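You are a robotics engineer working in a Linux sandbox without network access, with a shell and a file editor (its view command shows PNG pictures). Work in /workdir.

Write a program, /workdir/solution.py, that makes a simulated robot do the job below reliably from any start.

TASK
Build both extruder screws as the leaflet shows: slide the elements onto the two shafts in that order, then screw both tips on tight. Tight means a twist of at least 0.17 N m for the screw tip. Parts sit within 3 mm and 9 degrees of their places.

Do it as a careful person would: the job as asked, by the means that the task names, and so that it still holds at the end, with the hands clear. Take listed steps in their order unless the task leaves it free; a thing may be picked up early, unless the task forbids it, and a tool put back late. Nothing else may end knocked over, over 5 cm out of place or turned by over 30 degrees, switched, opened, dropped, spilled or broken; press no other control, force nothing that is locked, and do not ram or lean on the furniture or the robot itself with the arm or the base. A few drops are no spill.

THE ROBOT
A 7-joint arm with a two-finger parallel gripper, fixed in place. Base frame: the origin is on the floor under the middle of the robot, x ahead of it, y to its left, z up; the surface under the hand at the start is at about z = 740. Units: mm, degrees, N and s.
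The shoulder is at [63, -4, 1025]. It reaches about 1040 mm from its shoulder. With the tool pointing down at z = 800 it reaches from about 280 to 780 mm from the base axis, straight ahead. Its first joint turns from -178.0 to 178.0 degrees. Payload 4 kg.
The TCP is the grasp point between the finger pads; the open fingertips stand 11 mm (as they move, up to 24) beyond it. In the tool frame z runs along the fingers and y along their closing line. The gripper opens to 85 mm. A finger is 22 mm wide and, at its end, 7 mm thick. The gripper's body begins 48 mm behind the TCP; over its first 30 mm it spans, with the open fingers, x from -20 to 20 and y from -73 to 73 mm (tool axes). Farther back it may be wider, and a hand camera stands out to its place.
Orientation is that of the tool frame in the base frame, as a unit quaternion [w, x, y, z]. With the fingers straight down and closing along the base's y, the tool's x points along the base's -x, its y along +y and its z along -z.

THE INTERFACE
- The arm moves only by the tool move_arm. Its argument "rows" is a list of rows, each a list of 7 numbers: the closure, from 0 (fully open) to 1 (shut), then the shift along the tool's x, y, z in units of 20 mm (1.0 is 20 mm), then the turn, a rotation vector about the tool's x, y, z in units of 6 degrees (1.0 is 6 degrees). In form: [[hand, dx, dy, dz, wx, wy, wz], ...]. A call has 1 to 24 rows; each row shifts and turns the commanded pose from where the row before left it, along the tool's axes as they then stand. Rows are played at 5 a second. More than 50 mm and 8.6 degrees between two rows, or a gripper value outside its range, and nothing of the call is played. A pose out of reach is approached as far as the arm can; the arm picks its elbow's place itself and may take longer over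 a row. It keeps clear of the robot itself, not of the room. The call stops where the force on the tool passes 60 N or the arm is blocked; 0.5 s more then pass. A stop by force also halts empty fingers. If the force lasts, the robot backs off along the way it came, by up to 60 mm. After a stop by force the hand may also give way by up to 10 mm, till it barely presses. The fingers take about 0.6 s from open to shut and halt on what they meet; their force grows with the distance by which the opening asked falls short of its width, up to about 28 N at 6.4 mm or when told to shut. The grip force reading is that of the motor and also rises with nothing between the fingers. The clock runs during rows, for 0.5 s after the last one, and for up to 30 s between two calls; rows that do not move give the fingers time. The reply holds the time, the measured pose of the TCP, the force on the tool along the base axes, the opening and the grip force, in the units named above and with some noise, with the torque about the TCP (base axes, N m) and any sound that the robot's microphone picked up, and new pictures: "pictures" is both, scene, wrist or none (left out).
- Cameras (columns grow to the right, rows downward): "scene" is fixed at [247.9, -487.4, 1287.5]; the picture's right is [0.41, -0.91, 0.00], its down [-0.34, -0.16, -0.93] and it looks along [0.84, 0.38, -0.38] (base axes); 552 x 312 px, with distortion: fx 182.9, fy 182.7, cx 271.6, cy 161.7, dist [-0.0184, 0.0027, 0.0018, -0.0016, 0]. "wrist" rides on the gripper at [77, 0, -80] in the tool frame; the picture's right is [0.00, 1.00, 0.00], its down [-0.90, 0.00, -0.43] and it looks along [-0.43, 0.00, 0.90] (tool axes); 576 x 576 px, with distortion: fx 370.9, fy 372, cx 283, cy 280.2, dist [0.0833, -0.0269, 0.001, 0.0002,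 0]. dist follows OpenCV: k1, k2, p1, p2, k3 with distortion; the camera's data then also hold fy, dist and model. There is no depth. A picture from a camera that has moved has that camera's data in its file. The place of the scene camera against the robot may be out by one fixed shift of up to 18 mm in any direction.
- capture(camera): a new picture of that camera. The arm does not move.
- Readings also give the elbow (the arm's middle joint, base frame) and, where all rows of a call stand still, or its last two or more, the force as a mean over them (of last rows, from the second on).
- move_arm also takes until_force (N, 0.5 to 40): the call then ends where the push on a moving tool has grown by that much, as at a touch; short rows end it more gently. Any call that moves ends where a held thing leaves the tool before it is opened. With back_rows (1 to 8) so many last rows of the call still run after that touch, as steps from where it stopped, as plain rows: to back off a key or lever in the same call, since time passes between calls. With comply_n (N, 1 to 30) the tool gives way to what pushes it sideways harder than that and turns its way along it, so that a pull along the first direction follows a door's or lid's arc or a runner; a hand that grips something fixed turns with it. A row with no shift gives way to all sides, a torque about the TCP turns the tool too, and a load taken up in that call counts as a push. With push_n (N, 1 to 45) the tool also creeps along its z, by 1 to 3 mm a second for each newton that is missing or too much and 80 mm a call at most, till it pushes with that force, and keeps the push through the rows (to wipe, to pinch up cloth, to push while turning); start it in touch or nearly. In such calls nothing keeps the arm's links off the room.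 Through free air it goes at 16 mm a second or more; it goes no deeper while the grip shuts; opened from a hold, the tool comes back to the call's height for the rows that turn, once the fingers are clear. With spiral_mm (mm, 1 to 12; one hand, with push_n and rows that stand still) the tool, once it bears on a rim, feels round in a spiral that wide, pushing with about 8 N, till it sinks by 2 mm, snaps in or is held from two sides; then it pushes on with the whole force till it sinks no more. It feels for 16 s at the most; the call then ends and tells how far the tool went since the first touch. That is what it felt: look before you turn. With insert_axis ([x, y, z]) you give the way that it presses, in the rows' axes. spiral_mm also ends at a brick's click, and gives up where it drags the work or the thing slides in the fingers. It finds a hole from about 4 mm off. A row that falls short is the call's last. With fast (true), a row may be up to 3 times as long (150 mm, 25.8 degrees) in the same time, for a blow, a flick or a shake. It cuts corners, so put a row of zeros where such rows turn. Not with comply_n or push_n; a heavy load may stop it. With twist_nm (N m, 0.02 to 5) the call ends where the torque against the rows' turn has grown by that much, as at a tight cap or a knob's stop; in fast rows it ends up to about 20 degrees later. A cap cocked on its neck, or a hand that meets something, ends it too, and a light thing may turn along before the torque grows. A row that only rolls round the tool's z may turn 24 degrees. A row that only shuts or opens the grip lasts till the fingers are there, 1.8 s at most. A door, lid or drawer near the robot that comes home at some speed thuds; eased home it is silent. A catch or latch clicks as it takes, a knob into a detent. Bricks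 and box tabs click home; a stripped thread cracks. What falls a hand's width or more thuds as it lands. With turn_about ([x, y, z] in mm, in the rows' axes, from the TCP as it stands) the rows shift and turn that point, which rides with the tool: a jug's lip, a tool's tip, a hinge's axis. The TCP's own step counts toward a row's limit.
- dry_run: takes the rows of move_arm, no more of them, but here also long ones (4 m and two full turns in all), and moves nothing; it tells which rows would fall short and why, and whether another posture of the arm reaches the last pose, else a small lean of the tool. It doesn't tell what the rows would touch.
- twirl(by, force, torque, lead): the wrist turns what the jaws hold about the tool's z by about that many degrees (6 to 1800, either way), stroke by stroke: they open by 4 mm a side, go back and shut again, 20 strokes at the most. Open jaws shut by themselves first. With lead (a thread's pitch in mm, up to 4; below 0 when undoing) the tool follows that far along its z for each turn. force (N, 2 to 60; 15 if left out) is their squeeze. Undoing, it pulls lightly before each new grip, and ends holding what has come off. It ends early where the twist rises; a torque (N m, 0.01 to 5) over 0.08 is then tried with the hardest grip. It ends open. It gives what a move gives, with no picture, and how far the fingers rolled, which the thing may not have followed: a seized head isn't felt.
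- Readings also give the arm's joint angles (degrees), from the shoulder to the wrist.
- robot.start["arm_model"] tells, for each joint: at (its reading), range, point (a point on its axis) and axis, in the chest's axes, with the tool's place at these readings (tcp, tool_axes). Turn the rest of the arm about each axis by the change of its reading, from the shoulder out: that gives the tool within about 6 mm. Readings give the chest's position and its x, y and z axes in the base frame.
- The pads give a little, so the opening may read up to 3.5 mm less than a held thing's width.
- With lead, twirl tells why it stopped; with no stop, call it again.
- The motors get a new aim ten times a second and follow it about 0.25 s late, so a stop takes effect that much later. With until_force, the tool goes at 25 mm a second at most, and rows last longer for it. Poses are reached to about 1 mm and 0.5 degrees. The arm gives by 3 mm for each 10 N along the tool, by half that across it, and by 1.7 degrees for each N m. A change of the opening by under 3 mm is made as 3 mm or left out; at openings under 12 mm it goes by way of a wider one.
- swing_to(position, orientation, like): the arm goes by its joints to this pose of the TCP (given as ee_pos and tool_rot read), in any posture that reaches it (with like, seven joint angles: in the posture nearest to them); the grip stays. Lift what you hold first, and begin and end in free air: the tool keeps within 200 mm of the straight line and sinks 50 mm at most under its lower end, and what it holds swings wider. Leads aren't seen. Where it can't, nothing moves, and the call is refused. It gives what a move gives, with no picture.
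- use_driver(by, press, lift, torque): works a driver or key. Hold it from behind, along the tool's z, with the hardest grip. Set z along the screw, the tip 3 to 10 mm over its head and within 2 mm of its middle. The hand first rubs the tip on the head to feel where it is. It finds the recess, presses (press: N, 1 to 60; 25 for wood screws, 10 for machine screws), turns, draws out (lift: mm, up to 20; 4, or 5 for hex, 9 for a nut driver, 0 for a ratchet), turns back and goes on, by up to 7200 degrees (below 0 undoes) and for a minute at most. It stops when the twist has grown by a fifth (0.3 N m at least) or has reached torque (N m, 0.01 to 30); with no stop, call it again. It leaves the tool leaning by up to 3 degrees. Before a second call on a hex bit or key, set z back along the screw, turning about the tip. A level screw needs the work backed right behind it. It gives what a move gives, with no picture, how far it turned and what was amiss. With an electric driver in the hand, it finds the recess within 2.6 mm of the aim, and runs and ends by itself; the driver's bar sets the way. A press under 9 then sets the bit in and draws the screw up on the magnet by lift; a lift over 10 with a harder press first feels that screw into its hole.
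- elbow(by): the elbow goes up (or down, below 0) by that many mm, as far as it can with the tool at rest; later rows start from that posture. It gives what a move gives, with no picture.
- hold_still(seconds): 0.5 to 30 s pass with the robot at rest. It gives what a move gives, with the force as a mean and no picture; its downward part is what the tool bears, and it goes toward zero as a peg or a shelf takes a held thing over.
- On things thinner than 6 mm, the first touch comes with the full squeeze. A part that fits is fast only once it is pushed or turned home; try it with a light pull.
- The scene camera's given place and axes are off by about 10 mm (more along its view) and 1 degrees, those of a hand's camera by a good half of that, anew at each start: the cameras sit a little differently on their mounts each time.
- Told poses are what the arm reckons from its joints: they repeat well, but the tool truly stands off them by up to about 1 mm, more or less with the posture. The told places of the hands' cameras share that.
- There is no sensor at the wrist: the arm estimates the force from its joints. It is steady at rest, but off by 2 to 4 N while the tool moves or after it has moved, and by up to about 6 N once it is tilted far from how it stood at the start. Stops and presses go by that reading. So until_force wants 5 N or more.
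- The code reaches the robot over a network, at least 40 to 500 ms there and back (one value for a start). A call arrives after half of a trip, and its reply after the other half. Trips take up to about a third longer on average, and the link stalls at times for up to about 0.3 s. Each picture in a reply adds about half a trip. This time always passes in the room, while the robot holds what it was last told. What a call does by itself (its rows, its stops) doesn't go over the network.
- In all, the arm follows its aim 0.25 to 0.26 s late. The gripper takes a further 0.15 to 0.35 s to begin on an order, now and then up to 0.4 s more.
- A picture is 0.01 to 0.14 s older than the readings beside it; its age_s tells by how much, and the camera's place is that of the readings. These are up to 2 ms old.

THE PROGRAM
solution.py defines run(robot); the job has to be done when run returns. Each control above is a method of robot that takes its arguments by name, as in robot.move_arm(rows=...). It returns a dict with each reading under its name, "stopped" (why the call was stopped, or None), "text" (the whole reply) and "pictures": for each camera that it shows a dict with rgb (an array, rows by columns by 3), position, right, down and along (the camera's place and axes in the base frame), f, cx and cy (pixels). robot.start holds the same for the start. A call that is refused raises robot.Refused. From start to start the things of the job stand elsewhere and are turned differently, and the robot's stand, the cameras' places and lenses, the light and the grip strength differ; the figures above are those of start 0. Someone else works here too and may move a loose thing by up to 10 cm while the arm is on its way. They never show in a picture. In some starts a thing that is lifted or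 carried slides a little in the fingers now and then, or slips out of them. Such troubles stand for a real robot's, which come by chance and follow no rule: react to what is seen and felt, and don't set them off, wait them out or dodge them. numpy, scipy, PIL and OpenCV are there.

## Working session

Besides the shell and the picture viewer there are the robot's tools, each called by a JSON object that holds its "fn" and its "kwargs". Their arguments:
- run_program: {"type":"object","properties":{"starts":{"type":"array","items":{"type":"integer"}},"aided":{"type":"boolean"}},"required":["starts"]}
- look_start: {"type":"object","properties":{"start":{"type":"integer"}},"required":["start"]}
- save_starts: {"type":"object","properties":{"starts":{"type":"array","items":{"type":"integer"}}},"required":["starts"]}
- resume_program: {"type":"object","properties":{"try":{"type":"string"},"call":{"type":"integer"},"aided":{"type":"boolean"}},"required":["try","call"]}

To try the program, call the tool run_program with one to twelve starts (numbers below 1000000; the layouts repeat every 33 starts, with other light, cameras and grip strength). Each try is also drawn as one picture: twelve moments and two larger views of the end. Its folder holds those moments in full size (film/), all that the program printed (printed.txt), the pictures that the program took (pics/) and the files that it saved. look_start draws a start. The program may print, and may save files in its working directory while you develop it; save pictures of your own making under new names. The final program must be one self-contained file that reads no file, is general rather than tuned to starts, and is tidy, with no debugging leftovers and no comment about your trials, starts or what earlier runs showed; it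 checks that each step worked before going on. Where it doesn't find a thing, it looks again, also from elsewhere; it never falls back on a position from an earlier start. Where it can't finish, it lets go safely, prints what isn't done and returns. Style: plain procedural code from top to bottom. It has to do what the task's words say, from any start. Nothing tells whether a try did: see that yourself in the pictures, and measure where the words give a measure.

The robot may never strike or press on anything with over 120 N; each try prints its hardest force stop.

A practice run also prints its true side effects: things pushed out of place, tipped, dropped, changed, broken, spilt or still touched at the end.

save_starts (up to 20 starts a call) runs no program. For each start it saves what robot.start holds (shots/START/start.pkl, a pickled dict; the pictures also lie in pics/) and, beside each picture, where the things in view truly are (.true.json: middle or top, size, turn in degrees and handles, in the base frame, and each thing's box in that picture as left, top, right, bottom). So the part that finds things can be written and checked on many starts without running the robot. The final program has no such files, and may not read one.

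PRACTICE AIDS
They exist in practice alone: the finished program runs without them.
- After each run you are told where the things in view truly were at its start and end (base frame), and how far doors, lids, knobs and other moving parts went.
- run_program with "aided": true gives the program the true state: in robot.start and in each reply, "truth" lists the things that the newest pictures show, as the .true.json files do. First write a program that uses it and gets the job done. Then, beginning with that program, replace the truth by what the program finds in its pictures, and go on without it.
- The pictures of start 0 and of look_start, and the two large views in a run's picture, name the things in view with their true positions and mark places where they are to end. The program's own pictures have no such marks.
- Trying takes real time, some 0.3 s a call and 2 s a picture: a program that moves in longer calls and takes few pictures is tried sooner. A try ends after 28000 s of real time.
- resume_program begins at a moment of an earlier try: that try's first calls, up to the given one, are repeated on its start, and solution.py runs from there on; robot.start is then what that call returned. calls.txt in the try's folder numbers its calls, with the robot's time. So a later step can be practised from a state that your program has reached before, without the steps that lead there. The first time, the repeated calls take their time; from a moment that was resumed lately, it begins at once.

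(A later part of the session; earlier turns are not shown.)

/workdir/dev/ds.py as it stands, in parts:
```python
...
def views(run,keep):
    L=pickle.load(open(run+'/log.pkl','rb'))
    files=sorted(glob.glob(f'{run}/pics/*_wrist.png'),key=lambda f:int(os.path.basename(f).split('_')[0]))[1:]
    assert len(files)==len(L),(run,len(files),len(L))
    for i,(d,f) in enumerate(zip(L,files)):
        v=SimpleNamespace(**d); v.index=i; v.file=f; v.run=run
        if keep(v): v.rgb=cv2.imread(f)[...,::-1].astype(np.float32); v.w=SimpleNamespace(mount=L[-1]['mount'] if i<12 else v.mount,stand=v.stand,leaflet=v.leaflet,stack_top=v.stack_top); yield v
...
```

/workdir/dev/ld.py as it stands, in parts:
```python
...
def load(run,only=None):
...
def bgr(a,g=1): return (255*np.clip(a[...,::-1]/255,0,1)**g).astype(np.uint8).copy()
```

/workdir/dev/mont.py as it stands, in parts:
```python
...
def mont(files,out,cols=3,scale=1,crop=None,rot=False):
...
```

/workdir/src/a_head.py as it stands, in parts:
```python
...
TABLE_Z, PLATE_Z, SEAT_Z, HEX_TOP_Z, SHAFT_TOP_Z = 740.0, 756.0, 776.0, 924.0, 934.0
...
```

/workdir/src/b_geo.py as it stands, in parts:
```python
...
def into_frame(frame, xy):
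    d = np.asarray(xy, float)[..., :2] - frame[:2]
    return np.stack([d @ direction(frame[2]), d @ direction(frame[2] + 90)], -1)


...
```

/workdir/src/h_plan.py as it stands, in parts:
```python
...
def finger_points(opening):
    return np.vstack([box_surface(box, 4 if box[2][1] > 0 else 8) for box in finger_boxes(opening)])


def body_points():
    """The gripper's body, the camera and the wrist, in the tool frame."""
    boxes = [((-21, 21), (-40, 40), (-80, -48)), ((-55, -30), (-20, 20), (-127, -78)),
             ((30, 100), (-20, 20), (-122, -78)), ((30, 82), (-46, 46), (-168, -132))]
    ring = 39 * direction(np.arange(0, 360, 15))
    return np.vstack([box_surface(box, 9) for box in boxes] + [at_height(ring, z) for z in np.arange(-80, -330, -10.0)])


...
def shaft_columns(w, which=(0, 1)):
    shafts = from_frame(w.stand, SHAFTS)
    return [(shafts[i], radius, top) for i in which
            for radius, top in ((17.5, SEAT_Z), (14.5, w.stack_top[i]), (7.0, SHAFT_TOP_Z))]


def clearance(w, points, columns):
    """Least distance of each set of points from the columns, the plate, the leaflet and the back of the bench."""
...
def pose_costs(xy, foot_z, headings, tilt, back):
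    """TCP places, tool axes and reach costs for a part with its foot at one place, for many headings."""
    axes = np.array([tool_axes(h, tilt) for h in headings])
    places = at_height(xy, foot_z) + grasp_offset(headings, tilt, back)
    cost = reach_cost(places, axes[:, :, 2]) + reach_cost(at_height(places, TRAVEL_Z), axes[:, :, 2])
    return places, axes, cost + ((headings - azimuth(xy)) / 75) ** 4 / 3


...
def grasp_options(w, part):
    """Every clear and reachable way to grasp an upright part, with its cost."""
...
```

{"fn": "run_program", "kwargs": {"starts": [0,1,2,3,4,5,6,7,8,9,25,28], "aided": true}}

```text
start 0: the program ran to its end; ended at 912 s after 425 calls; force stops 0; side effects: none; picture: runs/026_start0/film.png
truly, at the start (base frame, mm): conveying element middle [577.0, 146.0, 753.0], turned -73.0 degrees; kneading block middle [509.0, 79.0, 750.0], turned 66.0 degrees; reverse element middle [558.0, 296.0, 747.0], turned 42.0 degrees; conveying element middle [617.0, 392.0, 753.0], turned 20.0 degrees; mixing element middle [772.0, 278.0, 748.0], turned -178.0 degrees; kneading block middle [715.0, 39.0, 750.0], turned -53.0 degrees; conveying element middle [658.0, 181.0, 753.0], turned -160.0 degrees; conveying element middle [758.0, -195.0, 753.0], turned -96.0 degrees; kneading block middle [712.0, -46.0, 750.0], turned 178.0 degrees; reverse element middle [612.0, -364.0, 747.0], turned 12.0 degrees; conveying element middle [682.0, -113.0, 753.0], turned 168.0 degrees; mixing element middle [455.0, -29.0, 748.0], turned -31.0 degrees; kneading block middle [513.0, -117.0, 750.0], turned -150.0 degrees; conveying element middle [695.0, -184.0, 753.0], turned -19.0 degrees; screw tip middle [722.0, 174.0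, 754.0], turned -36.0 degrees; screw tip middle [419.0, -172.0, 754.0], turned 140.0 degrees
truly, at the end (base frame, mm): conveying element middle [590.0, 45.0, 911.0], turned -94.0 degrees; kneading block middle [590.0, -45.0, 888.0], turned 87.0 degrees; reverse element middle [590.0, 45.0, 829.0], turned -91.0 degrees; conveying element middle [590.0, -45.0, 911.0], turned -94.0 degrees; mixing element middle [590.0, 45.0, 870.0], turned 88.0 degrees; kneading block middle [590.0, 45.0, 812.0], turned -91.0 degrees; conveying element middle [590.0, 45.0, 789.0], turned 90.0 degrees; conveying element middle [590.0, 45.0, 849.0], turned -92.0 degrees; kneading block middle [590.0, -45.0, 812.0], turned -91.0 degrees; reverse element middle [590.0, -45.0, 829.0], turned 88.0 degrees; conveying element middle [590.0, -45.0, 849.0], turned -92.0 degrees; mixing element middle [590.0, -45.0, 870.0], turned 88.0 degrees; kneading block middle [590.0, 45.0, 888.0], turned 87.0 degrees; conveying element middle [590.0, -45.0, 789.0], turned 90.0 degrees; screw tip middle [590.0, -45.0, 938.0], turned 8.0 degrees; screw tip middle [590.0, 45.0, 938.0], turned -118.0 degrees
Both screws are built and their tips are tight.

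start 1: the program ran to its end; ended at 886 s after 408 calls; force stops 0; side effects: none; picture: runs/026_start1/film.png
truly, at the start (base frame, mm): conveying element middle [641.0, 255.0, 753.0], turned -159.0 degrees; kneading block middle [751.0, 66.0, 750.0], turned 176.0 degrees; reverse element middle [769.0, 197.0, 747.0], turned 93.0 degrees; conveying element middle [556.0, 414.0, 753.0], turned -111.0 degrees; mixing element middle [504.0, -42.0, 748.0], turned 13.0 degrees; kneading block middle [562.0, 112.0, 750.0], turned -67.0 degrees; conveying element middle [691.0, 133.0, 753.0], turned 106.0 degrees; conveying element middle [598.0, -289.0, 753.0], turned -7.0 degrees; kneading block middle [490.0, -218.0, 750.0], turned -15.0 degrees; reverse element middle [717.0, -316.0, 747.0], turned 104.0 degrees; conveying element middle [736.0, -210.0, 753.0], turned -136.0 degrees; mixing element middle [443.0, -319.0, 748.0], turned -92.0 degrees; kneading block middle [580.0, 51.0, 750.0], turned -102.0 degrees; conveying element middle [746.0, -119.0, 753.0], turned 167.0 degrees; screw tip middle [552.0, -38.0, 754.0], turned -84.0 degrees; screw tip middle [494.0, -118.0, 754.0], turned 8.0 degrees
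truly, at the end (base frame, mm): conveying element middle [640.0, 45.0, 789.0], turned 88.0 degrees; kneading block middle [640.0, 45.0, 812.0], turned 89.0 degrees; reverse element middle [640.0, -45.0, 829.0], turned 88.0 degrees; conveying element middle [640.0, -45.0, 849.0], turned -92.0 degrees; mixing element middle [640.0, -45.0, 870.0], turned 27.0 degrees; kneading block middle [640.0, -45.0, 812.0], turned 89.0 degrees; conveying element middle [640.0, 45.0, 911.0], turned 85.0 degrees; conveying element middle [640.0, 45.0, 849.0], turned -93.0 degrees; kneading block middle [640.0, 45.0, 888.0], turned -94.0 degrees; reverse element middle [640.0, 45.0, 829.0], turned 87.0 degrees; conveying element middle [640.0, -45.0, 789.0], turned -91.0 degrees; mixing element middle [640.0, 45.0, 870.0], turned -33.0 degrees; kneading block middle [640.0, -45.0, 888.0], turned -94.0 degrees; conveying element middle [640.0, -45.0, 911.0], turned 85.0 degrees; screw tip middle [640.0, -45.0, 938.0], turned 46.0 degrees; screw tip middle [640.0, 45.0, 938.0], turned 72.0 degrees
Both screws are built and their tips are tight.

start 2: the program ran to its end; ended at 722 s after 346 calls; force stops 0; side effects: none; picture: runs/026_start2/film.png
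truly, at the start (base frame, mm): conveying element middle [552.0, 171.0, 753.0], turned 109.0 degrees; kneading block middle [544.0, 78.0, 750.0], turned 169.0 degrees; reverse element middle [743.0, 81.0, 747.0], turned 58.0 degrees; conveying element middle [474.0, 303.0, 753.0], turned -167.0 degrees; mixing element middle [401.0, -13.0, 748.0], turned 118.0 degrees; kneading block middle [671.0, 252.0, 750.0], turned -114.0 degrees; conveying element middle [732.0, -150.0, 753.0], turned 159.0 degrees; conveying element middle [670.0, -198.0, 753.0], turned -25.0 degrees; kneading block middle [603.0, -474.0, 750.0], turned -58.0 degrees; reverse element middle [700.0, -25.0, 747.0], turned -125.0 degrees; conveying element middle [483.0, -310.0, 753.0], turned 102.0 degrees; mixing element middle [516.0, -180.0, 748.0], turned 10.0 degrees; kneading block middle [588.0, -362.0, 750.0], turned -151.0 degrees; conveying element middle [664.0, -274.0, 753.0], turned 62.0 degrees; screw tip middle [660.0, 151.0, 754.0], turned 133.0 degrees; screw tip middle [514.0, -4.0, 754.0], turned -158.0 degrees
truly, at the end (base frame, mm): conveying element middle [552.0, 171.0, 753.0], turned 109.0 degrees; kneading block middle [590.0, -5.0, 888.0], turned -90.0 degrees; reverse element middle [590.0, -5.0, 829.0], turned -90.0 degrees; conveying element middle [590.0, -95.0, 849.0], turned -90.0 degrees; mixing element middle [590.0, -95.0, 870.0], turned 90.0 degrees; kneading block middle [590.0, -5.0, 812.0], turned 90.0 degrees; conveying element middle [590.0, -5.0, 849.0], turned 89.0 degrees; conveying element middle [670.0, -198.0, 753.0], turned -25.0 degrees; kneading block middle [590.0, -95.0, 812.0], turned 90.0 degrees; reverse element middle [590.0,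 -95.0, 829.0], turned -91.0 degrees; conveying element middle [590.0, -95.0, 789.0], turned -90.0 degrees; mixing element middle [590.0, -5.0, 870.0], turned -90.0 degrees; kneading block middle [600.0, -349.0, 755.0], turned 146.0 degrees; conveying element middle [590.0, -5.0, 789.0], turned 90.0 degrees; screw tip middle [660.0, 151.0, 754.0], turned 133.0 degrees; screw tip middle [514.0, -4.0, 754.0], turned -158.0 degrees
Stopped: the kneading part would not go onto its shaft. Not done: kneading on shaft 2, conveying on shaft 1, conveying on shaft 2, tip on shaft 1, tip on shaft 2

start 3: the program ran to its end; ended at 940 s after 408 calls; force stops 0; side effects: none; picture: runs/026_start3/film.png
truly, at the start (base frame, mm): conveying element middle [618.0, 262.0, 753.0], turned -70.0 degrees; kneading block middle [462.0, -158.0, 750.0], turned -96.0 degrees; reverse element middle [535.0, 254.0, 747.0], turned 29.0 degrees; conveying element middle [677.0, 138.0, 753.0], turned 88.0 degrees; mixing element middle [476.0, -86.0, 748.0], turned -45.0 degrees; kneading block middle [740.0, 278.0, 750.0], turned 44.0 degrees; conveying element middle [460.0, 113.0, 753.0], turned -131.0 degrees; conveying element middle [698.0, 25.0, 753.0], turned 100.0 degrees; kneading block middle [413.0, -1.0, 750.0], turned 40.0 degrees; reverse element middle [509.0, 167.0, 747.0], turned -175.0 degrees; conveying element middle [624.0, -258.0, 753.0], turned 139.0 degrees; mixing element middle [560.0, -144.0, 748.0], turned -54.0 degrees; kneading block middle [688.0, -176.0, 750.0], turned 162.0 degrees; conveying element middle [685.0, -31.0, 753.0], turned 139.0 degrees; screw tip middle [572.0, 336.0, 754.0], turned -92.0 degrees; screw tip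 middle [627.0, -57.0, 754.0], turned -168.0 degrees
truly, at the end (base frame, mm): conveying element middle [590.0, 95.0, 789.0], turned -91.0 degrees; kneading block middle [590.0, 95.0, 888.0], turned -93.0 degrees; reverse element middle [590.0, 95.0, 829.0], turned -91.0 degrees; conveying element middle [590.0, 95.0, 911.0], turned 86.0 degrees; mixing element middle [590.0, 95.0, 870.0], turned -153.0 degrees; kneading block middle [590.0, 5.0, 812.0], turned 89.0 degrees; conveying element middle [590.0, 5.0, 911.0], turned 86.0 degrees; conveying element middle [590.0, 5.0, 789.0], turned 90.0 degrees; kneading block middle [590.0, 5.0, 888.0], turned -93.0 degrees; reverse element middle [590.0, 5.0, 829.0], turned -92.0 degrees; conveying element middle [590.0, 5.0, 849.0], turned -89.0 degrees; mixing element middle [590.0, 5.0, 870.0], turned -36.0 degrees; kneading block middle [590.0, 95.0, 812.0], turned 89.0 degrees; conveying element middle [590.0, 95.0, 849.0], turned 88.0 degrees; screw tip middle [590.0, 95.0, 938.0], turned -46.0 degrees; screw tip middle [590.0, 5.0, 938.0], turned -32.0 degrees
Both screws are built and their tips are tight.

start 4: the program ran to its end; ended at 1122 s after 485 calls; force stops 0; side effects: none; picture: runs/026_start4/film.png
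truly, at the start (base frame, mm): conveying element middle [641.0, 524.0, 753.0], turned 108.0 degrees; kneading block middle [706.0, 251.0, 750.0], turned -81.0 degrees; reverse element middle [665.0, 340.0, 747.0], turned 37.0 degrees; conveying element middle [590.0, 462.0, 753.0], turned -102.0 degrees; mixing element middle [642.0, 408.0, 748.0], turned -110.0 degrees; kneading block middle [408.0, 273.0, 750.0], turned -148.0 degrees; conveying element middle [670.0, 105.0, 753.0], turned 107.0 degrees; conveying element middle [600.0, 0.0, 753.0], turned -61.0 degrees; kneading block middle [434.0, -192.0, 750.0], turned -106.0 degrees; reverse element middle [603.0, -158.0, 747.0], turned -63.0 degrees; conveying element middle [608.0, -73.0, 753.0], turned 131.0 degrees; mixing element middle [675.0, -1.0, 748.0], turned 36.0 degrees; kneading block middle [498.0, 55.0, 750.0], turned 90.0 degrees; conveying element middle [476.0, -74.0, 753.0], turned -179.0 degrees; screw tip middle [558.0, 351.0, 754.0], turned 98.0 degrees; screw tip middle [488.0, 225.0, 754.0], turned 49.0 degrees
truly, at the end (base frame, mm): conveying element middle [590.0, 195.0, 911.0], turned 86.0 degrees; kneading block middle [590.0, 195.0, 812.0], turned -91.0 degrees; reverse element middle [590.0, 105.0, 829.0], turned 90.0 degrees; conveying element middle [590.0, 105.0, 849.0], turned -91.0 degrees; mixing element middle [590.0, 195.0, 870.0], turned 147.0 degrees; kneading block middle [590.0, 195.0, 888.0], turned 86.0 degrees; conveying element middle [590.0, 195.0, 849.0], turned -92.0 degrees; reverse element middle [590.0, 195.0, 829.0], turned -92.0 degrees; conveying element middle [590.0, 195.0, 789.0], turned 89.0 degrees; mixing element middle [590.0, 105.0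, 870.0], turned 30.0 degrees; kneading block middle [590.0, 105.0, 812.0], turned 90.0 degrees; conveying element middle [590.0, 105.0, 789.0], turned 91.0 degrees; screw tip middle [590.0, 195.0, 938.0], turned 151.0 degrees; screw tip middle [476.0, 245.0, 752.0], turned 30.0 degrees; leaflet middle [877.0, 143.0, 873.0], turned -91.0 degrees
Stopped: the tip part would not go onto its shaft. Not done: tip on shaft 2

start 5: the program ran to its end; ended at 854 s after 409 calls; force stops 0; side effects: none; picture: runs/026_start5/film.png
truly, at the start (base frame, mm): conveying element middle [542.0, 368.0, 753.0], turned -86.0 degrees; kneading block middle [689.0, 11.0, 750.0], turned 175.0 degrees; reverse element middle [697.0, 289.0, 747.0], turned -129.0 degrees; conveying element middle [467.0, 140.0, 753.0], turned -38.0 degrees; mixing element middle [616.0, 281.0, 748.0], turned 28.0 degrees; kneading block middle [712.0, 224.0, 750.0], turned -43.0 degrees; conveying element middle [604.0, 417.0, 753.0], turned 80.0 degrees; conveying element middle [425.0, -60.0, 753.0], turned 144.0 degrees; kneading block middle [524.0, -41.0, 750.0], turned 21.0 degrees; reverse element middle [602.0, 9.0, 747.0], turned -151.0 degrees; conveying element middle [635.0, 353.0, 753.0], turned 95.0 degrees; mixing element middle [642.0, -144.0, 748.0], turned -65.0 degrees; kneading block middle [679.0, -235.0, 750.0], turned -127.0 degrees; conveying element middle [686.0, 88.0, 753.0], turned 116.0 degrees; screw tip middle [491.0, 341.0, 754.0], turned 18.0 degrees; screw tip middle [413.0, 132.0, 754.0], turned 58.0 degrees
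truly, at the end (base frame, mm): conveying element middle [590.0, 195.0, 911.0], turned -94.0 degrees; kneading block middle [590.0, 195.0, 888.0], turned 87.0 degrees; reverse element middle [590.0, 195.0, 829.0], turned 87.0 degrees; conveying element middle [590.0, 105.0, 911.0], turned -94.0 degrees; mixing element middle [590.0, 105.0, 870.0], turned 147.0 degrees; kneading block middle [590.0, 195.0, 812.0], turned 89.0 degrees; conveying element middle [590.0, 195.0, 789.0], turned 90.0 degrees; conveying element middle [590.0, 105.0, 849.0], turned -92.0 degrees; kneading block middle [590.0, 105.0, 888.0], turned -94.0 degrees; reverse element middle [590.0, 105.0, 829.0], turned -92.0 degrees; conveying element middle [590.0, 105.0, 789.0], turned 89.0 degrees; mixing element middle [590.0, 195.0, 870.0], turned -32.0 degrees; kneading block middle [590.0, 105.0, 812.0], turned -91.0 degrees; conveying element middle [590.0, 195.0, 849.0], turned 88.0 degrees; screw tip middle [590.0, 195.0, 938.0], turned 74.0 degrees; screw tip middle [590.0, 105.0, 938.0], turned 124.0 degrees
Both screws are built and their tips are tight.

start 6: the program ran to its end; ended at 938 s after 453 calls; force stops 0; side effects: none; picture: runs/026_start6/film.png
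truly, at the start (base frame, mm): conveying element middle [671.0, 189.0, 753.0], turned -165.0 degrees; kneading block middle [744.0, 3.0, 750.0], turned 8.0 degrees; reverse element middle [482.0, 12.0, 747.0], turned 26.0 degrees; conveying element middle [593.0, 254.0, 753.0], turned 4.0 degrees; mixing element middle [741.0, 180.0, 748.0], turned 91.0 degrees; kneading block middle [730.0, 286.0, 750.0], turned 167.0 degrees; conveying element middle [697.0, 360.0, 753.0], turned 108.0 degrees; conveying element middle [564.0, -166.0, 753.0], turned -86.0 degrees; kneading block middle [658.0, -190.0, 750.0], turned -106.0 degrees; reverse element middle [549.0, 20.0, 747.0], turned -62.0 degrees; conveying element middle [403.0, -317.0, 753.0], turned -36.0 degrees; mixing element middle [814.0, -138.0, 748.0], turned 142.0 degrees; kneading block middle [560.0, -96.0, 750.0], turned 93.0 degrees; conveying element middle [479.0, -319.0, 753.0], turned 129.0 degrees; screw tip middle [638.0, 135.0, 754.0], turned 157.0 degrees; screw tip middle [592.0, -232.0, 754.0], turned -20.0 degrees
truly, at the end (base frame, mm): conveying element middle [640.0, -5.0, 789.0], turned 88.0 degrees; kneading block middle [640.0, -5.0, 812.0], turned -93.0 degrees; reverse element middle [640.0, -5.0, 829.0], turned -93.0 degrees; conveying element middle [640.0, -95.0, 911.0], turned 86.0 degrees; mixing element middle [640.0, -5.0, 870.0], turned 86.0 degrees; kneading block middle [640.0, -95.0, 812.0], turned -93.0 degrees; conveying element middle [640.0, -5.0, 849.0], turned 86.0 degrees; conveying element middle [640.0, -5.0, 911.0], turned -96.0 degrees; kneading block middle [640.0, -5.0, 888.0], turned -95.0 degrees; reverse element middle [640.0, -95.0, 829.0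], turned -91.0 degrees; conveying element middle [640.0, -95.0, 789.0], turned 90.0 degrees; mixing element middle [640.0, -95.0, 870.0], turned -153.0 degrees; kneading block middle [640.0, -95.0, 888.0], turned 86.0 degrees; conveying element middle [640.0, -95.0, 849.0], turned -92.0 degrees; screw tip middle [640.0, -95.0, 938.0], turned -159.0 degrees; screw tip middle [640.0, -5.0, 937.0], turned 16.0 degrees
Both screws are built and their tips are tight.

start 7: the program ran to its end; ended at 1091 s after 442 calls; force stops 0; side effects: none; picture: runs/026_start7/film.png
truly, at the start (base frame, mm): conveying element middle [716.0, -132.0, 753.0], turned 42.0 degrees; kneading block middle [741.0, 287.0, 750.0], turned -116.0 degrees; reverse element middle [665.0, 313.0, 747.0], turned 131.0 degrees; conveying element middle [748.0, 159.0, 753.0], turned -134.0 degrees; mixing element middle [484.0, 36.0, 748.0], turned -92.0 degrees; kneading block middle [779.0, -33.0, 750.0], turned 162.0 degrees; conveying element middle [538.0, -44.0, 753.0], turned 117.0 degrees; conveying element middle [551.0, -116.0, 753.0], turned -78.0 degrees; kneading block middle [583.0, -209.0, 750.0], turned -90.0 degrees; reverse element middle [463.0, -185.0, 747.0], turned 19.0 degrees; conveying element middle [687.0, -324.0, 753.0], turned 78.0 degrees; mixing element middle [598.0, 111.0, 748.0], turned 29.0 degrees; kneading block middle [772.0, -142.0, 750.0], turned 74.0 degrees; conveying element middle [548.0, -360.0, 753.0], turned -73.0 degrees; screw tip middle [621.0, 164.0, 754.0], turned -34.0 degrees; screw tip middle [697.0, -267.0, 754.0], turned -28.0 degrees
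truly, at the end (base frame, mm): conveying element middle [640.0, -95.0, 911.0], turned -94.0 degrees; kneading block middle [640.0, -5.0, 888.0], turned 87.0 degrees; reverse element middle [640.0, -5.0, 829.0], turned 86.0 degrees; conveying element middle [640.0, -95.0, 849.0], turned -92.0 degrees; mixing element middle [640.0, -5.0, 870.0], turned 147.0 degrees; kneading block middle [640.0, -5.0, 812.0], turned 89.0 degrees; conveying element middle [640.0, -5.0, 789.0], turned 89.0 degrees; conveying element middle [640.0, -95.0, 789.0], turned -91.0 degrees; kneading block middle [640.0, -95.0, 812.0], turned -91.0 degrees; reverse element middle [640.0, -95.0, 829.0], turned 88.0 degrees; conveying element middle [640.0, -5.0, 911.0], turned 86.0 degrees; mixing element middle [640.0, -95.0, 870.0], turned 26.0 degrees; kneading block middle [640.0, -95.0, 888.0], turned 86.0 degrees; conveying element middle [640.0, -5.0, 849.0], turned -92.0 degrees; screw tip middle [640.0, -5.0, 938.0], turned 23.0 degrees; screw tip middle [640.0, -95.0, 938.0], turned -33.0 degrees
Both screws are built and their tips are tight.

start 8: the program ran to its end; ended at 849 s after 405 calls; force stops 0; side effects: none; picture: runs/026_start8/film.png
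truly, at the start (base frame, mm): conveying element middle [492.0, 45.0, 753.0], turned -118.0 degrees; kneading block middle [520.0, 144.0, 750.0], turned 142.0 degrees; reverse element middle [574.0, 224.0, 747.0], turned 69.0 degrees; conveying element middle [382.0, 207.0, 753.0], turned 170.0 degrees; mixing element middle [683.0, 158.0, 748.0], turned 17.0 degrees; kneading block middle [560.0, 362.0, 750.0], turned 15.0 degrees; conveying element middle [557.0, -195.0, 753.0], turned 178.0 degrees; conveying element middle [511.0, -248.0, 753.0], turned 124.0 degrees; kneading block middle [495.0, -38.0, 750.0], turned -14.0 degrees; reverse element middle [540.0, -115.0, 747.0], turned -160.0 degrees; conveying element middle [507.0, -332.0, 753.0], turned -154.0 degrees; mixing element middle [725.0, 70.0, 748.0], turned -26.0 degrees; kneading block middle [715.0, -260.0, 750.0], turned 155.0 degrees; conveying element middle [643.0, -172.0, 753.0], turned -28.0 degrees; screw tip middle [712.0, -47.0, 754.0], turned 80.0 degrees; screw tip middle [661.0, -17.0, 754.0], turned 43.0 degrees
truly, at the end (base frame, mm): conveying element middle [590.0, -45.0, 849.0], turned -92.0 degrees; kneading block middle [590.0, -45.0, 888.0], turned 87.0 degrees; reverse element middle [590.0, 45.0, 829.0], turned 88.0 degrees; conveying element middle [590.0, -45.0, 911.0], turned 87.0 degrees; mixing element middle [590.0, -45.0, 870.0], turned 88.0 degrees; kneading block middle [590.0, 45.0, 888.0], turned 87.0 degrees; conveying element middle [590.0, -45.0, 789.0], turned -90.0 degrees; conveying element middle [590.0, 45.0, 789.0], turned 89.0 degrees; kneading block middle [590.0, -45.0, 812.0], turned 89.0 degrees; reverse element middle [590.0, -45.0,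 829.0], turned -90.0 degrees; conveying element middle [590.0, 45.0, 911.0], turned -93.0 degrees; mixing element middle [590.0, 45.0, 870.0], turned -33.0 degrees; kneading block middle [590.0, 45.0, 812.0], turned 89.0 degrees; conveying element middle [590.0, 45.0, 849.0], turned -92.0 degrees; screw tip middle [590.0, 45.0, 938.0], turned 161.0 degrees; screw tip middle [590.0, -45.0, 938.0], turned 128.0 degrees
Both screws are built and their tips are tight.

start 9: the program ran to its end; ended at 955 s after 440 calls; force stops 0; side effects: none; picture: runs/026_start9/film.png
truly, at the start (base frame, mm): conveying element middle [638.0, 181.0, 753.0], turned 159.0 degrees; kneading block middle [541.0, -211.0, 750.0], turned 51.0 degrees; reverse element middle [663.0, 97.0, 747.0], turned 79.0 degrees; conveying element middle [487.0, 42.0, 753.0], turned -162.0 degrees; mixing element middle [540.0, -12.0, 748.0], turned -61.0 degrees; kneading block middle [495.0, 212.0, 750.0], turned 102.0 degrees; conveying element middle [717.0, 127.0, 753.0], turned 156.0 degrees; conveying element middle [727.0, -212.0, 753.0], turned 177.0 degrees; kneading block middle [743.0, -40.0, 750.0], turned -152.0 degrees; reverse element middle [776.0, 43.0, 747.0], turned -49.0 degrees; conveying element middle [573.0, 40.0, 753.0], turned 177.0 degrees; mixing element middle [797.0, -95.0, 748.0], turned -154.0 degrees; kneading block middle [649.0, -186.0, 750.0], turned -147.0 degrees; conveying element middle [684.0, -410.0, 753.0], turned 50.0 degrees; screw tip middle [743.0, 336.0, 754.0], turned -151.0 degrees; screw tip middle [794.0, -275.0, 754.0], turned 5.0 degrees
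truly, at the end (base frame, mm): conveying element middle [640.0, -5.0, 789.0], turned 90.0 degrees; kneading block middle [640.0, -95.0, 888.0], turned 87.0 degrees; reverse element middle [640.0, -95.0, 829.0], turned 89.0 degrees; conveying element middle [640.0, -5.0, 911.0], turned 86.0 degrees; mixing element middle [640.0, -95.0, 870.0], turned -92.0 degrees; kneading block middle [640.0, -95.0, 812.0], turned 89.0 degrees; conveying element middle [640.0, -5.0, 849.0], turned 88.0 degrees; conveying element middle [640.0, -95.0, 849.0], turned -91.0 degrees; kneading block middle [640.0, -5.0, 812.0], turned 89.0 degrees; reverse element middle [640.0, -5.0, 829.0], turned -91.0 degrees; conveying element middle [640.0, -95.0, 911.0], turned -93.0 degrees; mixing element middle [640.0, -5.0, 870.0], turned -152.0 degrees; kneading block middle [640.0, -5.0, 888.0], turned 86.0 degrees; conveying element middle [640.0, -95.0, 789.0], turned 89.0 degrees; screw tip middle [640.0, -95.0, 938.0], turned -135.0 degrees; screw tip middle [640.0, -5.0, 938.0], turned 165.0 degrees
Both screws are built and their tips are tight.

start 25: the program ran to its end; ended at 882 s after 432 calls; force stops 0; side effects: none; picture: runs/026_start25/film.png
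truly, at the start (base frame, mm): conveying element middle [493.0, -121.0, 753.0], turned 110.0 degrees; kneading block middle [743.0, -27.0, 750.0], turned -62.0 degrees; reverse element middle [655.0, -25.0, 747.0], turned -161.0 degrees; conveying element middle [434.0, -11.0, 753.0], turned 29.0 degrees; mixing element middle [721.0, 112.0, 748.0], turned -167.0 degrees; kneading block middle [486.0, 92.0, 750.0], turned 3.0 degrees; conveying element middle [510.0, 12.0, 753.0], turned 96.0 degrees; conveying element middle [682.0, -179.0, 753.0], turned 142.0 degrees; kneading block middle [647.0, -272.0, 750.0], turned 10.0 degrees; reverse element middle [700.0, -271.0, 747.0], turned 141.0 degrees; conveying element middle [744.0, 46.0, 753.0], turned 121.0 degrees; mixing element middle [809.0, -229.0, 748.0], turned 93.0 degrees; kneading block middle [609.0, -363.0, 750.0], turned -165.0 degrees; conveying element middle [590.0, -221.0, 753.0], turned 95.0 degrees; screw tip middle [675.0, 194.0, 754.0], turned 43.0 degrees; screw tip middle [672.0, -103.0, 754.0], turned 16.0 degrees
truly, at the end (base frame, mm): conveying element middle [590.0, 45.0, 849.0], turned 88.0 degrees; kneading block middle [590.0, 45.0, 812.0], turned -91.0 degrees; reverse element middle [590.0, -45.0, 829.0], turned -92.0 degrees; conveying element middle [590.0, -45.0, 849.0], turned 88.0 degrees; mixing element middle [590.0, -45.0, 870.0], turned -93.0 degrees; kneading block middle [590.0, -45.0, 888.0], turned 85.0 degrees; conveying element middle [590.0, 45.0, 911.0], turned 86.0 degrees; conveying element middle [590.0, 45.0, 789.0], turned 89.0 degrees; kneading block middle [590.0, -45.0, 812.0], turned 87.0 degrees; reverse element middle [590.0, 45.0, 829.0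], turned 88.0 degrees; conveying element middle [590.0, -45.0, 911.0], turned 85.0 degrees; mixing element middle [590.0, 45.0, 870.0], turned 88.0 degrees; kneading block middle [590.0, 45.0, 888.0], turned 87.0 degrees; conveying element middle [590.0, -45.0, 789.0], turned 89.0 degrees; screw tip middle [590.0, -45.0, 938.0], turned 89.0 degrees; screw tip middle [590.0, 45.0, 938.0], turned 99.0 degrees
Both screws are built and their tips are tight.

start 28: the program ran to its end; ended at 537 s after 287 calls; force stops 0; side effects: none; picture: runs/026_start28/film.png
truly, at the start (base frame, mm): conveying element middle [787.0, 67.0, 753.0], turned -176.0 degrees; kneading block middle [796.0, 280.0, 750.0], turned -16.0 degrees; reverse element middle [552.0, 39.0, 747.0], turned 125.0 degrees; conveying element middle [738.0, 95.0, 753.0], turned 168.0 degrees; mixing element middle [678.0, -186.0, 748.0], turned -13.0 degrees; kneading block middle [753.0, -12.0, 750.0], turned 68.0 degrees; conveying element middle [752.0, -168.0, 753.0], turned -20.0 degrees; conveying element middle [517.0, -272.0, 753.0], turned 102.0 degrees; kneading block middle [602.0, -284.0, 750.0], turned -79.0 degrees; reverse element middle [723.0, -100.0, 747.0], turned 105.0 degrees; conveying element middle [562.0, -105.0, 753.0], turned 83.0 degrees; mixing element middle [700.0, -20.0, 748.0], turned -167.0 degrees; kneading block middle [795.0, -255.0, 750.0], turned 169.0 degrees; conveying element middle [701.0, -394.0, 753.0], turned -177.0 degrees; screw tip middle [461.0, -93.0, 754.0], turned -144.0 degrees; screw tip middle [705.0, -284.0, 754.0], turned -76.0 degrees
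truly, at the end (base frame, mm): conveying element middle [640.0, -94.0, 789.0], turned -90.0 degrees; kneading block middle [640.0, -95.0, 812.0], turned 89.0 degrees; reverse element middle [640.0, -5.0, 829.0], turned 90.0 degrees; conveying element middle [640.0, -94.0, 849.0], turned -90.0 degrees; mixing element middle [640.0, -5.0, 870.0], turned -90.0 degrees; conveying element middle [640.0, -5.0, 849.0], turned -90.0 degrees; conveying element middle [640.0, -5.0, 789.0], turned 90.0 degrees; kneading block middle [640.0, -5.0, 812.0], turned -90.0 degrees; reverse element middle [640.0, -95.0, 829.0], turned -91.0 degrees; conveying element middle [562.0, -105.0, 753.0], turned 83.0 degrees; mixing element middle [700.0, -20.0, 748.0], turned -167.0 degrees; kneading block middle [795.0, -255.0, 750.0], turned 169.0 degrees; conveying element middle [701.0, -394.0, 753.0], turned -177.0 degrees; screw tip middle [461.0, -93.0, 754.0], turned -144.0 degrees; screw tip middle [705.0, -284.0, 754.0], turned -76.0 degrees
Stopped: the mixing part would not go onto its shaft. Not done: mixing on shaft 2, kneading on shaft 1, kneading on shaft 2, conveying on shaft 1, conveying on shaft 2, tip on shaft 1, tip on shaft 2
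```

```bash
cd /workdir; for r in runs/026_*; do echo "== $r $(grep -c 'left the tool\|no longer' $r/trace.txt) grip $(grep -o ' w2[0-9.]* g[0-9.]*' $r/trace.txt | head -1) $(tail -1 $r/trace.txt)"; grep -B1 'left the tool\|no longer' $r/trace.txt | cut -c1-150 | grep -v '^--'; done
```

```text
== runs/026_start0 0 grip  w28.8 g27.8 cpu 43 real 959
== runs/026_start1 0 grip  w28.3 g33.2 cpu 45 real 1014
== runs/026_start2 1 grip  w28.8 g25.7 cpu 54 real 660
92  set_opening<pick t209.7 r240.6 [583.8, -364.1, 768.2] h10 t35 F[0.5, 2.6, -1.2] Tz0.02 w28.3 g25.7 j[-59, 56, -17, 89, -42, 24, 99]   
93  rise<pick t211.5 r242.3 [582.8, -363.1, 991.2] h10 t35 F[0.0, 3.3, -0.1] Tz-0.08 w0.0 g18.6 j[-52, 35, -6, 79, -34, 51, 76]  stopped in row 5: the
== runs/026_start25 0 grip  w29.2 g37.7 cpu 50 real 928
== runs/026_start28 1 grip  w28.8 g42.5 cpu 54 real 567
170  set_opening<pick t342.7 r380.2 [734.1, 100.5, 768.1] h-57 t35 F[-0.9, -0.2, -1.5] Tz0.34 w28.0 g43.1 j[37, 66, 32, 64, 8, 47, -87]   
171  rise<pick t344.1 r381.4 [733.5, 101.0, 972.0] h-57 t35 F[-1.1, 0.5, -0.7] Tz0.24 w0.0 g30.7 j[36, 51, 33, 55, 9, 68, -76]  stopped in row 5: the 
== runs/026_start3 0 grip  w28.1 g27.6 cpu 44 real 978
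== runs/026_start4 2 grip  w28.8 g39.9 cpu 58 real 1059
157  set_opening<pick t375.7 r379.4 [501.3, 1.1, 768.5] h-56 t35 F[0.6, -0.9, -0.2] Tz0.15 w28.8 g39.5 j[51, 50, 40, 122, 31, 10, -111]   
158  rise<pick t377.6 r380.9 [500.4, 0.7, 991.8] h-56 t35 F[1.8, -1.1, -0.8] Tz-0.24 w0.0 g28.7 j[51, 17, 36, 111, 32, 48, -93]  stopped in row 5: the
381  set_opening<pick t933.2 r908.3 [490.8, 226.9, 765.9] h33 t0 F[0.4, 1.9, 0.2] Tz-0.02 w23.5 g40.2 j[28, 44, 0, 98, 0, 38, 5]   
382  rise<pick t935.3 r910.5 [490.8, 226.7, 944.9] h33 t0 F[0.2, 0.6, -0.2] Tz-0.14 w0.0 g32.0 j[28, 29, 0, 87, 0, 64, 5]  stopped in row 5: the held 
== runs/026_start5 0 grip  w29.2 g28.1 cpu 44 real 944
== runs/026_start6 0 grip  w28.5 g38.9 cpu 51 real 1024
== runs/026_start7 0 grip  w29.1 g24.8 cpu 44 real 1077
== runs/026_start8 0 grip  w29.1 g28.9 cpu 45 real 963
== runs/026_start9 0 grip  w28.8 g27.1 cpu 47 real 1069
```

```bash
cd /workdir; sed -n 1,400p runs/026_start28/trace.txt | grep -n "survey\|choose_part mix\|measure mixing\|# pick" | cut -c1-190 | tail -32 | head -16; tail -12 runs/026_start28/trace.txt | cut -c1-200; grep "# survey" runs/026_*/trace.txt | cut -c1-220
```

```text
325:   # pick None
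326:   # choose_part mixing [526. 651.] doubt6.9 h29 t35 back0.0 cost0.0 room9.0 direct1
330:   # measure mixing [526.3 650.9] z740.0 -> None  TRUE []
333:   # measure mixing [526.3 650.9] z740.0 -> None  TRUE []
334:   # pick None
335:   # choose_part mixing [364. 651.] doubt6.8 h5 t35 back0.0 cost0.2 room9.4 direct1
339:   # measure mixing [363.7 650.5] z740.0 -> None  TRUE []
342:   # measure mixing [363.7 650.5] z740.0 -> None  TRUE []
343:   # pick None
344:   # choose_part mixing [456. 651.] doubt11.8 h89 t35 back0.0 cost0.1 room9.7 direct1
348:   # measure mixing [456.  650.9] z740.0 -> None  TRUE []
351:   # measure mixing [456.  650.9] z740.0 -> None  TRUE []
352:   # pick None
353:   # choose_part mixing [526. 651.] doubt11.9 h29 t35 back0.0 cost0.0 room9.0 direct1
357:   # measure mixing [526.3 650.9] z740.0 -> None  TRUE []
360:   # measure mixing [526.3 650.9] z740.0 -> None  TRUE []
280 VIEW 78 pick<fit_part 
   # measure mixing [526.3 650.9] z740.0 -> [524.5 648.6] yaw89.9 c0.03 s0.10  TRUE []
281  travel<hover t527.2 r560.6 [518.4, 646.2, 992.2] h29 t35 F[0.6, 1.0, 0.8] Tz0.15 w42.0 g0.0 j[65, 51, 10, 47, 12, 53, -36]   
282  pick<fit_part t529.0 r561.3 [518.8, 645.3, 812.7] h30 t35 F[0.7, -1.4, -0.2] Tz0.39 w42.0 g0.1 j[67, 61, 14, 62, 14, 29, -45]   
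283 VIEW 79 pick<fit_part 
   # measure mixing [524.5 648.6] z740.0 -> [519.7 652.5] yaw89.9 c0.04 s0.10  TRUE []
284  pick<fit_part t532.0 r564.2 [512.8, 649.2, 767.9] h30 t35 F[0.8, -0.5, 0.1] Tz0.28 w42.0 g0.1 j[68, 65, 15, 62, 14, 26, -47] {'until_force': 8}  
285  set_opening<pick t533.5 r565.1 [513.2, 649.1, 768.0] h30 t35 F[0.7, -0.4, 0.1] Tz0.25 w0.0 g33.9 j[68, 65, 15, 62, 14, 26, -47]   
286  set_opening<pick t535.1 r566.0 [513.2, 649.1, 768.1] h30 t35 F[0.6, -0.4, 0.1] Tz0.25 w42.3 g0.1 j[68, 65, 15, 62, 14, 26, -47]   
   # pick None
287  rise<_run_code t536.7 r566.9 [514.4, 648.8, 991.5] h30 t35 F[0.5, -0.7, 0.2] Tz0.38 w42.3 g0.1 j[65, 51, 10, 48, 12, 52, -36]   
cpu 54 real 567
runs/026_start0/trace.txt:   # survey [589.4   0.6  -0. ] [ 4.55  2.77 -2.88  0.23 -0.09 -0.1 ] ['c', 'c', 'c', 'c', 'c', 'c', 'k', 'k', 'k', 'k', 'm', 'm', 'r', 'r', 't', 't']
runs/026_start1/trace.txt:   # survey [6.399e+02 2.000e-01 1.000e-01] [-3.75  2.75  4.39  0.22 -0.17 -0.44] ['c', 'c', 'c', 'c', 'c', 'c', 'k', 'k', 'k', 'k', 'm', 'm', 'r', 'r', 't', 't']
runs/026_start2/trace.txt:   # survey [591.2 -50.7  -0. ] [ 2.83 -2.57  0.79 -0.3  -0.22  0.36] ['c', 'c', 'c', 'c', 'c', 'c', 'k', 'k', 'k', 'k', 'm', 'm', 'r', 'r', 't', 't']
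runs/026_start25/trace.txt:   # survey [5.896e+02 1.100e+00 1.000e-01] [-5.41 -3.7  -0.71  0.26  0.52  0.04] ['c', 'c', 'c', 'c', 'c', 'c', 'k', 'k', 'k', 'k', 'm', 'm', 'r', 'r', 't', 't']
runs/026_start28/trace.txt:   # survey [640.8 -50.5   0. ] [ 7.68  5.24 11.7  -0.29  0.24  0.26] ['c', 'c', 'c', 'c', 'c', 'c', 'k', 'k', 'k', 'k', 'm', 'm', 'r', 'r', 't', 't']
runs/026_start3/trace.txt:   # survey [5.908e+02 5.120e+01 1.000e-01] [ 3.66  1.83 -4.83  0.21  0.45  0.22] ['c', 'c', 'c', 'c', 'c', 'c', 'k', 'k', 'k', 'k', 'm', 'm', 'r', 'r', 't', 't']
runs/026_start4/trace.txt:   # survey [591.8 151.4  -0. ] [  1.85   5.83 -12.73  -0.38   0.22  -0.29] ['c', 'c', 'c', 'c', 'c', 'c', 'k', 'k', 'k', 'k', 'm', 'm', 'r', 'r', 't', 't']
runs/026_start5/trace.txt:   # survey [590.9 150.1  -0. ] [ 1.47 -0.05  5.18  0.25  0.43 -0.16] ['c', 'c', 'c', 'c', 'c', 'c', 'k', 'k', 'k', 'k', 'm', 'm', 'r', 'r', 't', 't']
runs/026_start6/trace.txt:   # survey [640.4 -49.1  -0. ] [-3.24 -4.51 -0.48  0.56  0.63  0.16] ['c', 'c', 'c', 'c', 'c', 'c', 'c', 'k', 'k', 'k', 'k', 'm', 'm', 'r', 'r', 't', 't']
runs/026_start7/trace.txt:   # survey [ 6.411e+02 -5.030e+01  1.000e-01] [ -6.74 -10.29  -1.19   0.42   0.25   0.41] ['c', 'c', 'c', 'c', 'c', 'c', 'k', 'k', 'k', 'k', 'm', 'm', 'r', 'r', 't', 't']
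runs/026_start8/trace.txt:   # survey [591.1  -0.7   0. ] [ 0.32  0.84  1.38 -0.26  0.01  0.3 ] ['c', 'c', 'c', 'c', 'c', 'c', 'k', 'k', 'k', 'k', 'm', 'm', 'r', 'r', 't', 't']
runs/026_start9/trace.txt:   # survey [640.6 -50.7  -0. ] [-2.34  5.72  2.27  0.34 -0.38  0.03] ['c', 'c', 'c', 'c', 'c', 'c', 'k', 'k', 'k', 'k', 'm', 'm', 'r', 'r', 't', 't']
```

```bash
cd /workdir; grep -n "choose_part\|# pick\|DONE\|set_aside" runs/026_start28/trace.txt | cut -c1-130 | sed -n '1,6p;26,42p'; cat > dev/t28.py <<'EOF'
from ds import *
V=list(views('runs/026_start28',lambda v:v.index in(78,)))
ims=[bgr(V[0].rgb,.7)]
for run,i in (('runs/026_start2',-1),('runs/026_start4',-1)):
    L=list(views(run,lambda v:v.calls and v.calls[0][2]<800))
    ims.append(bgr(L[-1].rgb,.7))
mont(ims,'v.png',3,.75)
EOF
python3 dev/t28.py
```

```text
30:   # choose_part conveying [ 518. -273.] doubt1.2 h-86 t35 back0.0 cost0.2 room29.8 direct1
42:   # pick h-86 t35 back0.0 cost1.3 room29.8 direct1
54:   # fit_part conveying 0 DONE
55:   # choose_part conveying [788.  65.] doubt1.5 h-25 t35 back0.0 cost0.1 room11.0 direct1
68:   # pick h-40 t35 back0.0 cost0.2 room8.6 direct1
81:   # fit_part conveying 1 DONE
255:   # fit_part conveying 1 DONE
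256:   # choose_part mixing [ 678. -186.] doubt1.3 h38 t35 back0.0 cost0.1 room8.9 direct1
267:   # pick h33 t35 back0.0 cost0.1 room8.8 direct1
281:   # fit_part mixing 0 DONE
284:216 VIEW 52 look_from_above<choose_part 
286:218 VIEW 53 look_from_above<choose_part 
288:220 VIEW 54 look_from_above<choose_part 
290:222 VIEW 55 look_from_above<choose_part 
291:   # choose_part mixing [456. 651.] doubt1.8 h89 t35 back0.0 cost0.1 room9.7 direct1
298:   # pick None
299:   # choose_part mixing [526. 651.] doubt1.9 h29 t35 back0.0 cost0.0 room9.0 direct1
307:   # pick None
308:   # choose_part mixing [364. 651.] doubt1.8 h5 t35 back0.0 cost0.2 room9.4 direct1
316:   # pick None
317:   # choose_part mixing [456. 651.] doubt6.8 h89 t35 back0.0 cost0.1 room9.7 direct1
325:   # pick None
326:   # choose_part mixing [526. 651.] doubt6.9 h29 t35 back0.0 cost0.0 room9.0 direct1
```

View /workdir/v.png

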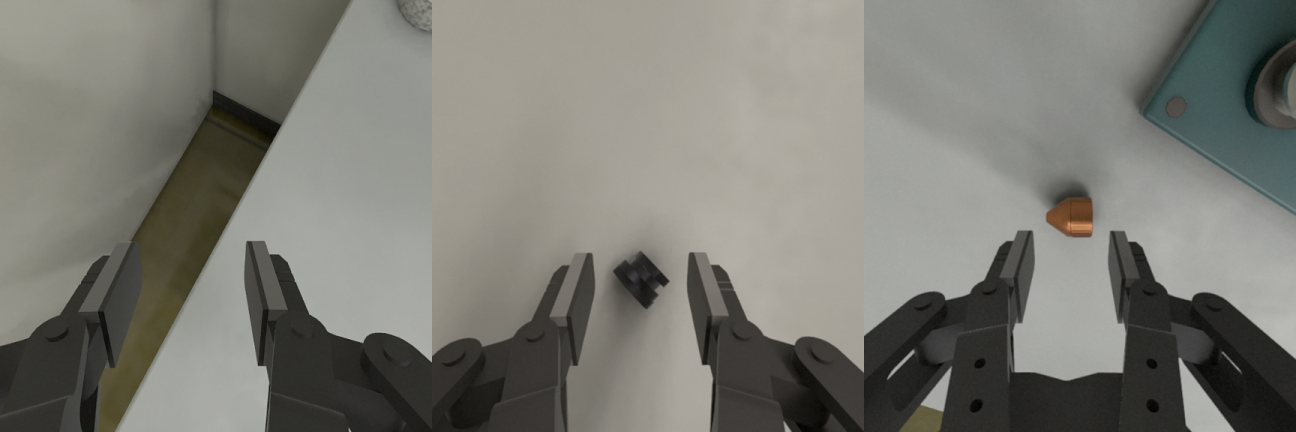

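```bash
cd /workdir; cat > dev/t29.py <<'EOF'
from ld import *
import ld
L=pickle.load(open('runs/026_start28/log.pkl','rb')); d=L[20]; print(d['stand'],d['leaflet'],into_frame(d['stand'],d['leaflet']))
for top in (776,862,924):
    w=SimpleNamespace(stand=d['stand'],leaflet=d['leaflet'],stack_top=[top,top],parts=[])
    p=SimpleNamespace(kind='mixing',xy=np.array([700.5,-20.5]))
    O=sorted(grasp_options(w,p),key=lambda o:-o.room); print(top,len(O),[(round(o.heading),o.tilt,o.back,round(o.room,1),round(o.cost,1)) for o in O[:4]])
w.stack_top=[862,862]
H=np.arange(-135.,136,5); F,B=finger_points(42),body_points(); R=[]
for tilt in (-30,-20,-10,-5,0,6,12,21,28,35,43,52,60):
  for back in (-6,-3,0,3,6):
    pl,ax,c=pose_costs(p.xy,TABLE_Z,H,tilt,back)
    r=[clearance(w,pl[:,None]+P@ax.transpose(0,2,1),shaft_columns(w)) for P in (F,B)]
    R+=[(round(float(min(a,b-2)),1),h,tilt,back,round(float(a),1),round(float(b),1),round(cc,1)) for h,a,b,cc in zip(H,*r,c)]
R.sort(reverse=True); print([tuple(map(float,r)) for r in R if np.isfinite(r[-1])][:12]); print([tuple(map(float,r)) for r in R][:6])
EOF
python3 dev/t29.py
```

```text
[640.84104982 -50.50643854   0.01552089] [853.59826661 -39.5809315    4.01552089] [212.7601686   10.86787271]
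776 0 []
862 0 []
924 0 []
[(0.9, -10.0, -5.0, -3.0, 0.9, 2.9, 2.4), (0.5, -5.0, -5.0, -3.0, 3.3, 2.5, 2.4), (-0.3, 15.0, -5.0, -6.0, 1.6, 1.7, 2.5), (-0.5, 0.0, -5.0, -3.0, 5.8, 1.5, 2.4), (-0.6, 20.0, -5.0, -6.0, -0.6, 3.1, 2.4), (-0.6, -20.0, -5.0, -6.0, -0.6, 5.9, 2.5), (-1.3, -15.0, -5.0, -3.0, -1.3, 3.3, 2.4), (-1.7, 25.0, 6.0, -6.0, -1.7, 4.2, 0.0), (-1.9, 25.0, 0.0, -6.0, -1.9, 4.3, 0.9), (-1.9, 20.0, 0.0, -6.0, 0.2, 0.1, 0.9), (-2.0, 20.0, 6.0, -6.0, 0.2, 0.0, 0.0), (-2.1, -10.0, -5.0, 0.0, -2.0, -0.1, 2.2)]
[(8.0, 0.0, -10.0, -6.0, 8.0, 12.8, inf), (6.6, 0.0, -20.0, -6.0, 6.6, 30.4, inf), (5.7, 0.0, -30.0, -6.0, 5.7, 33.6, inf), (5.5, 5.0, -10.0, -6.0, 5.5, 11.1, inf), (5.5, -5.0, -10.0, -6.0, 5.5, 13.8, inf), (5.0, 0.0, -10.0, -3.0, 5.0, 9.8, inf)]
```

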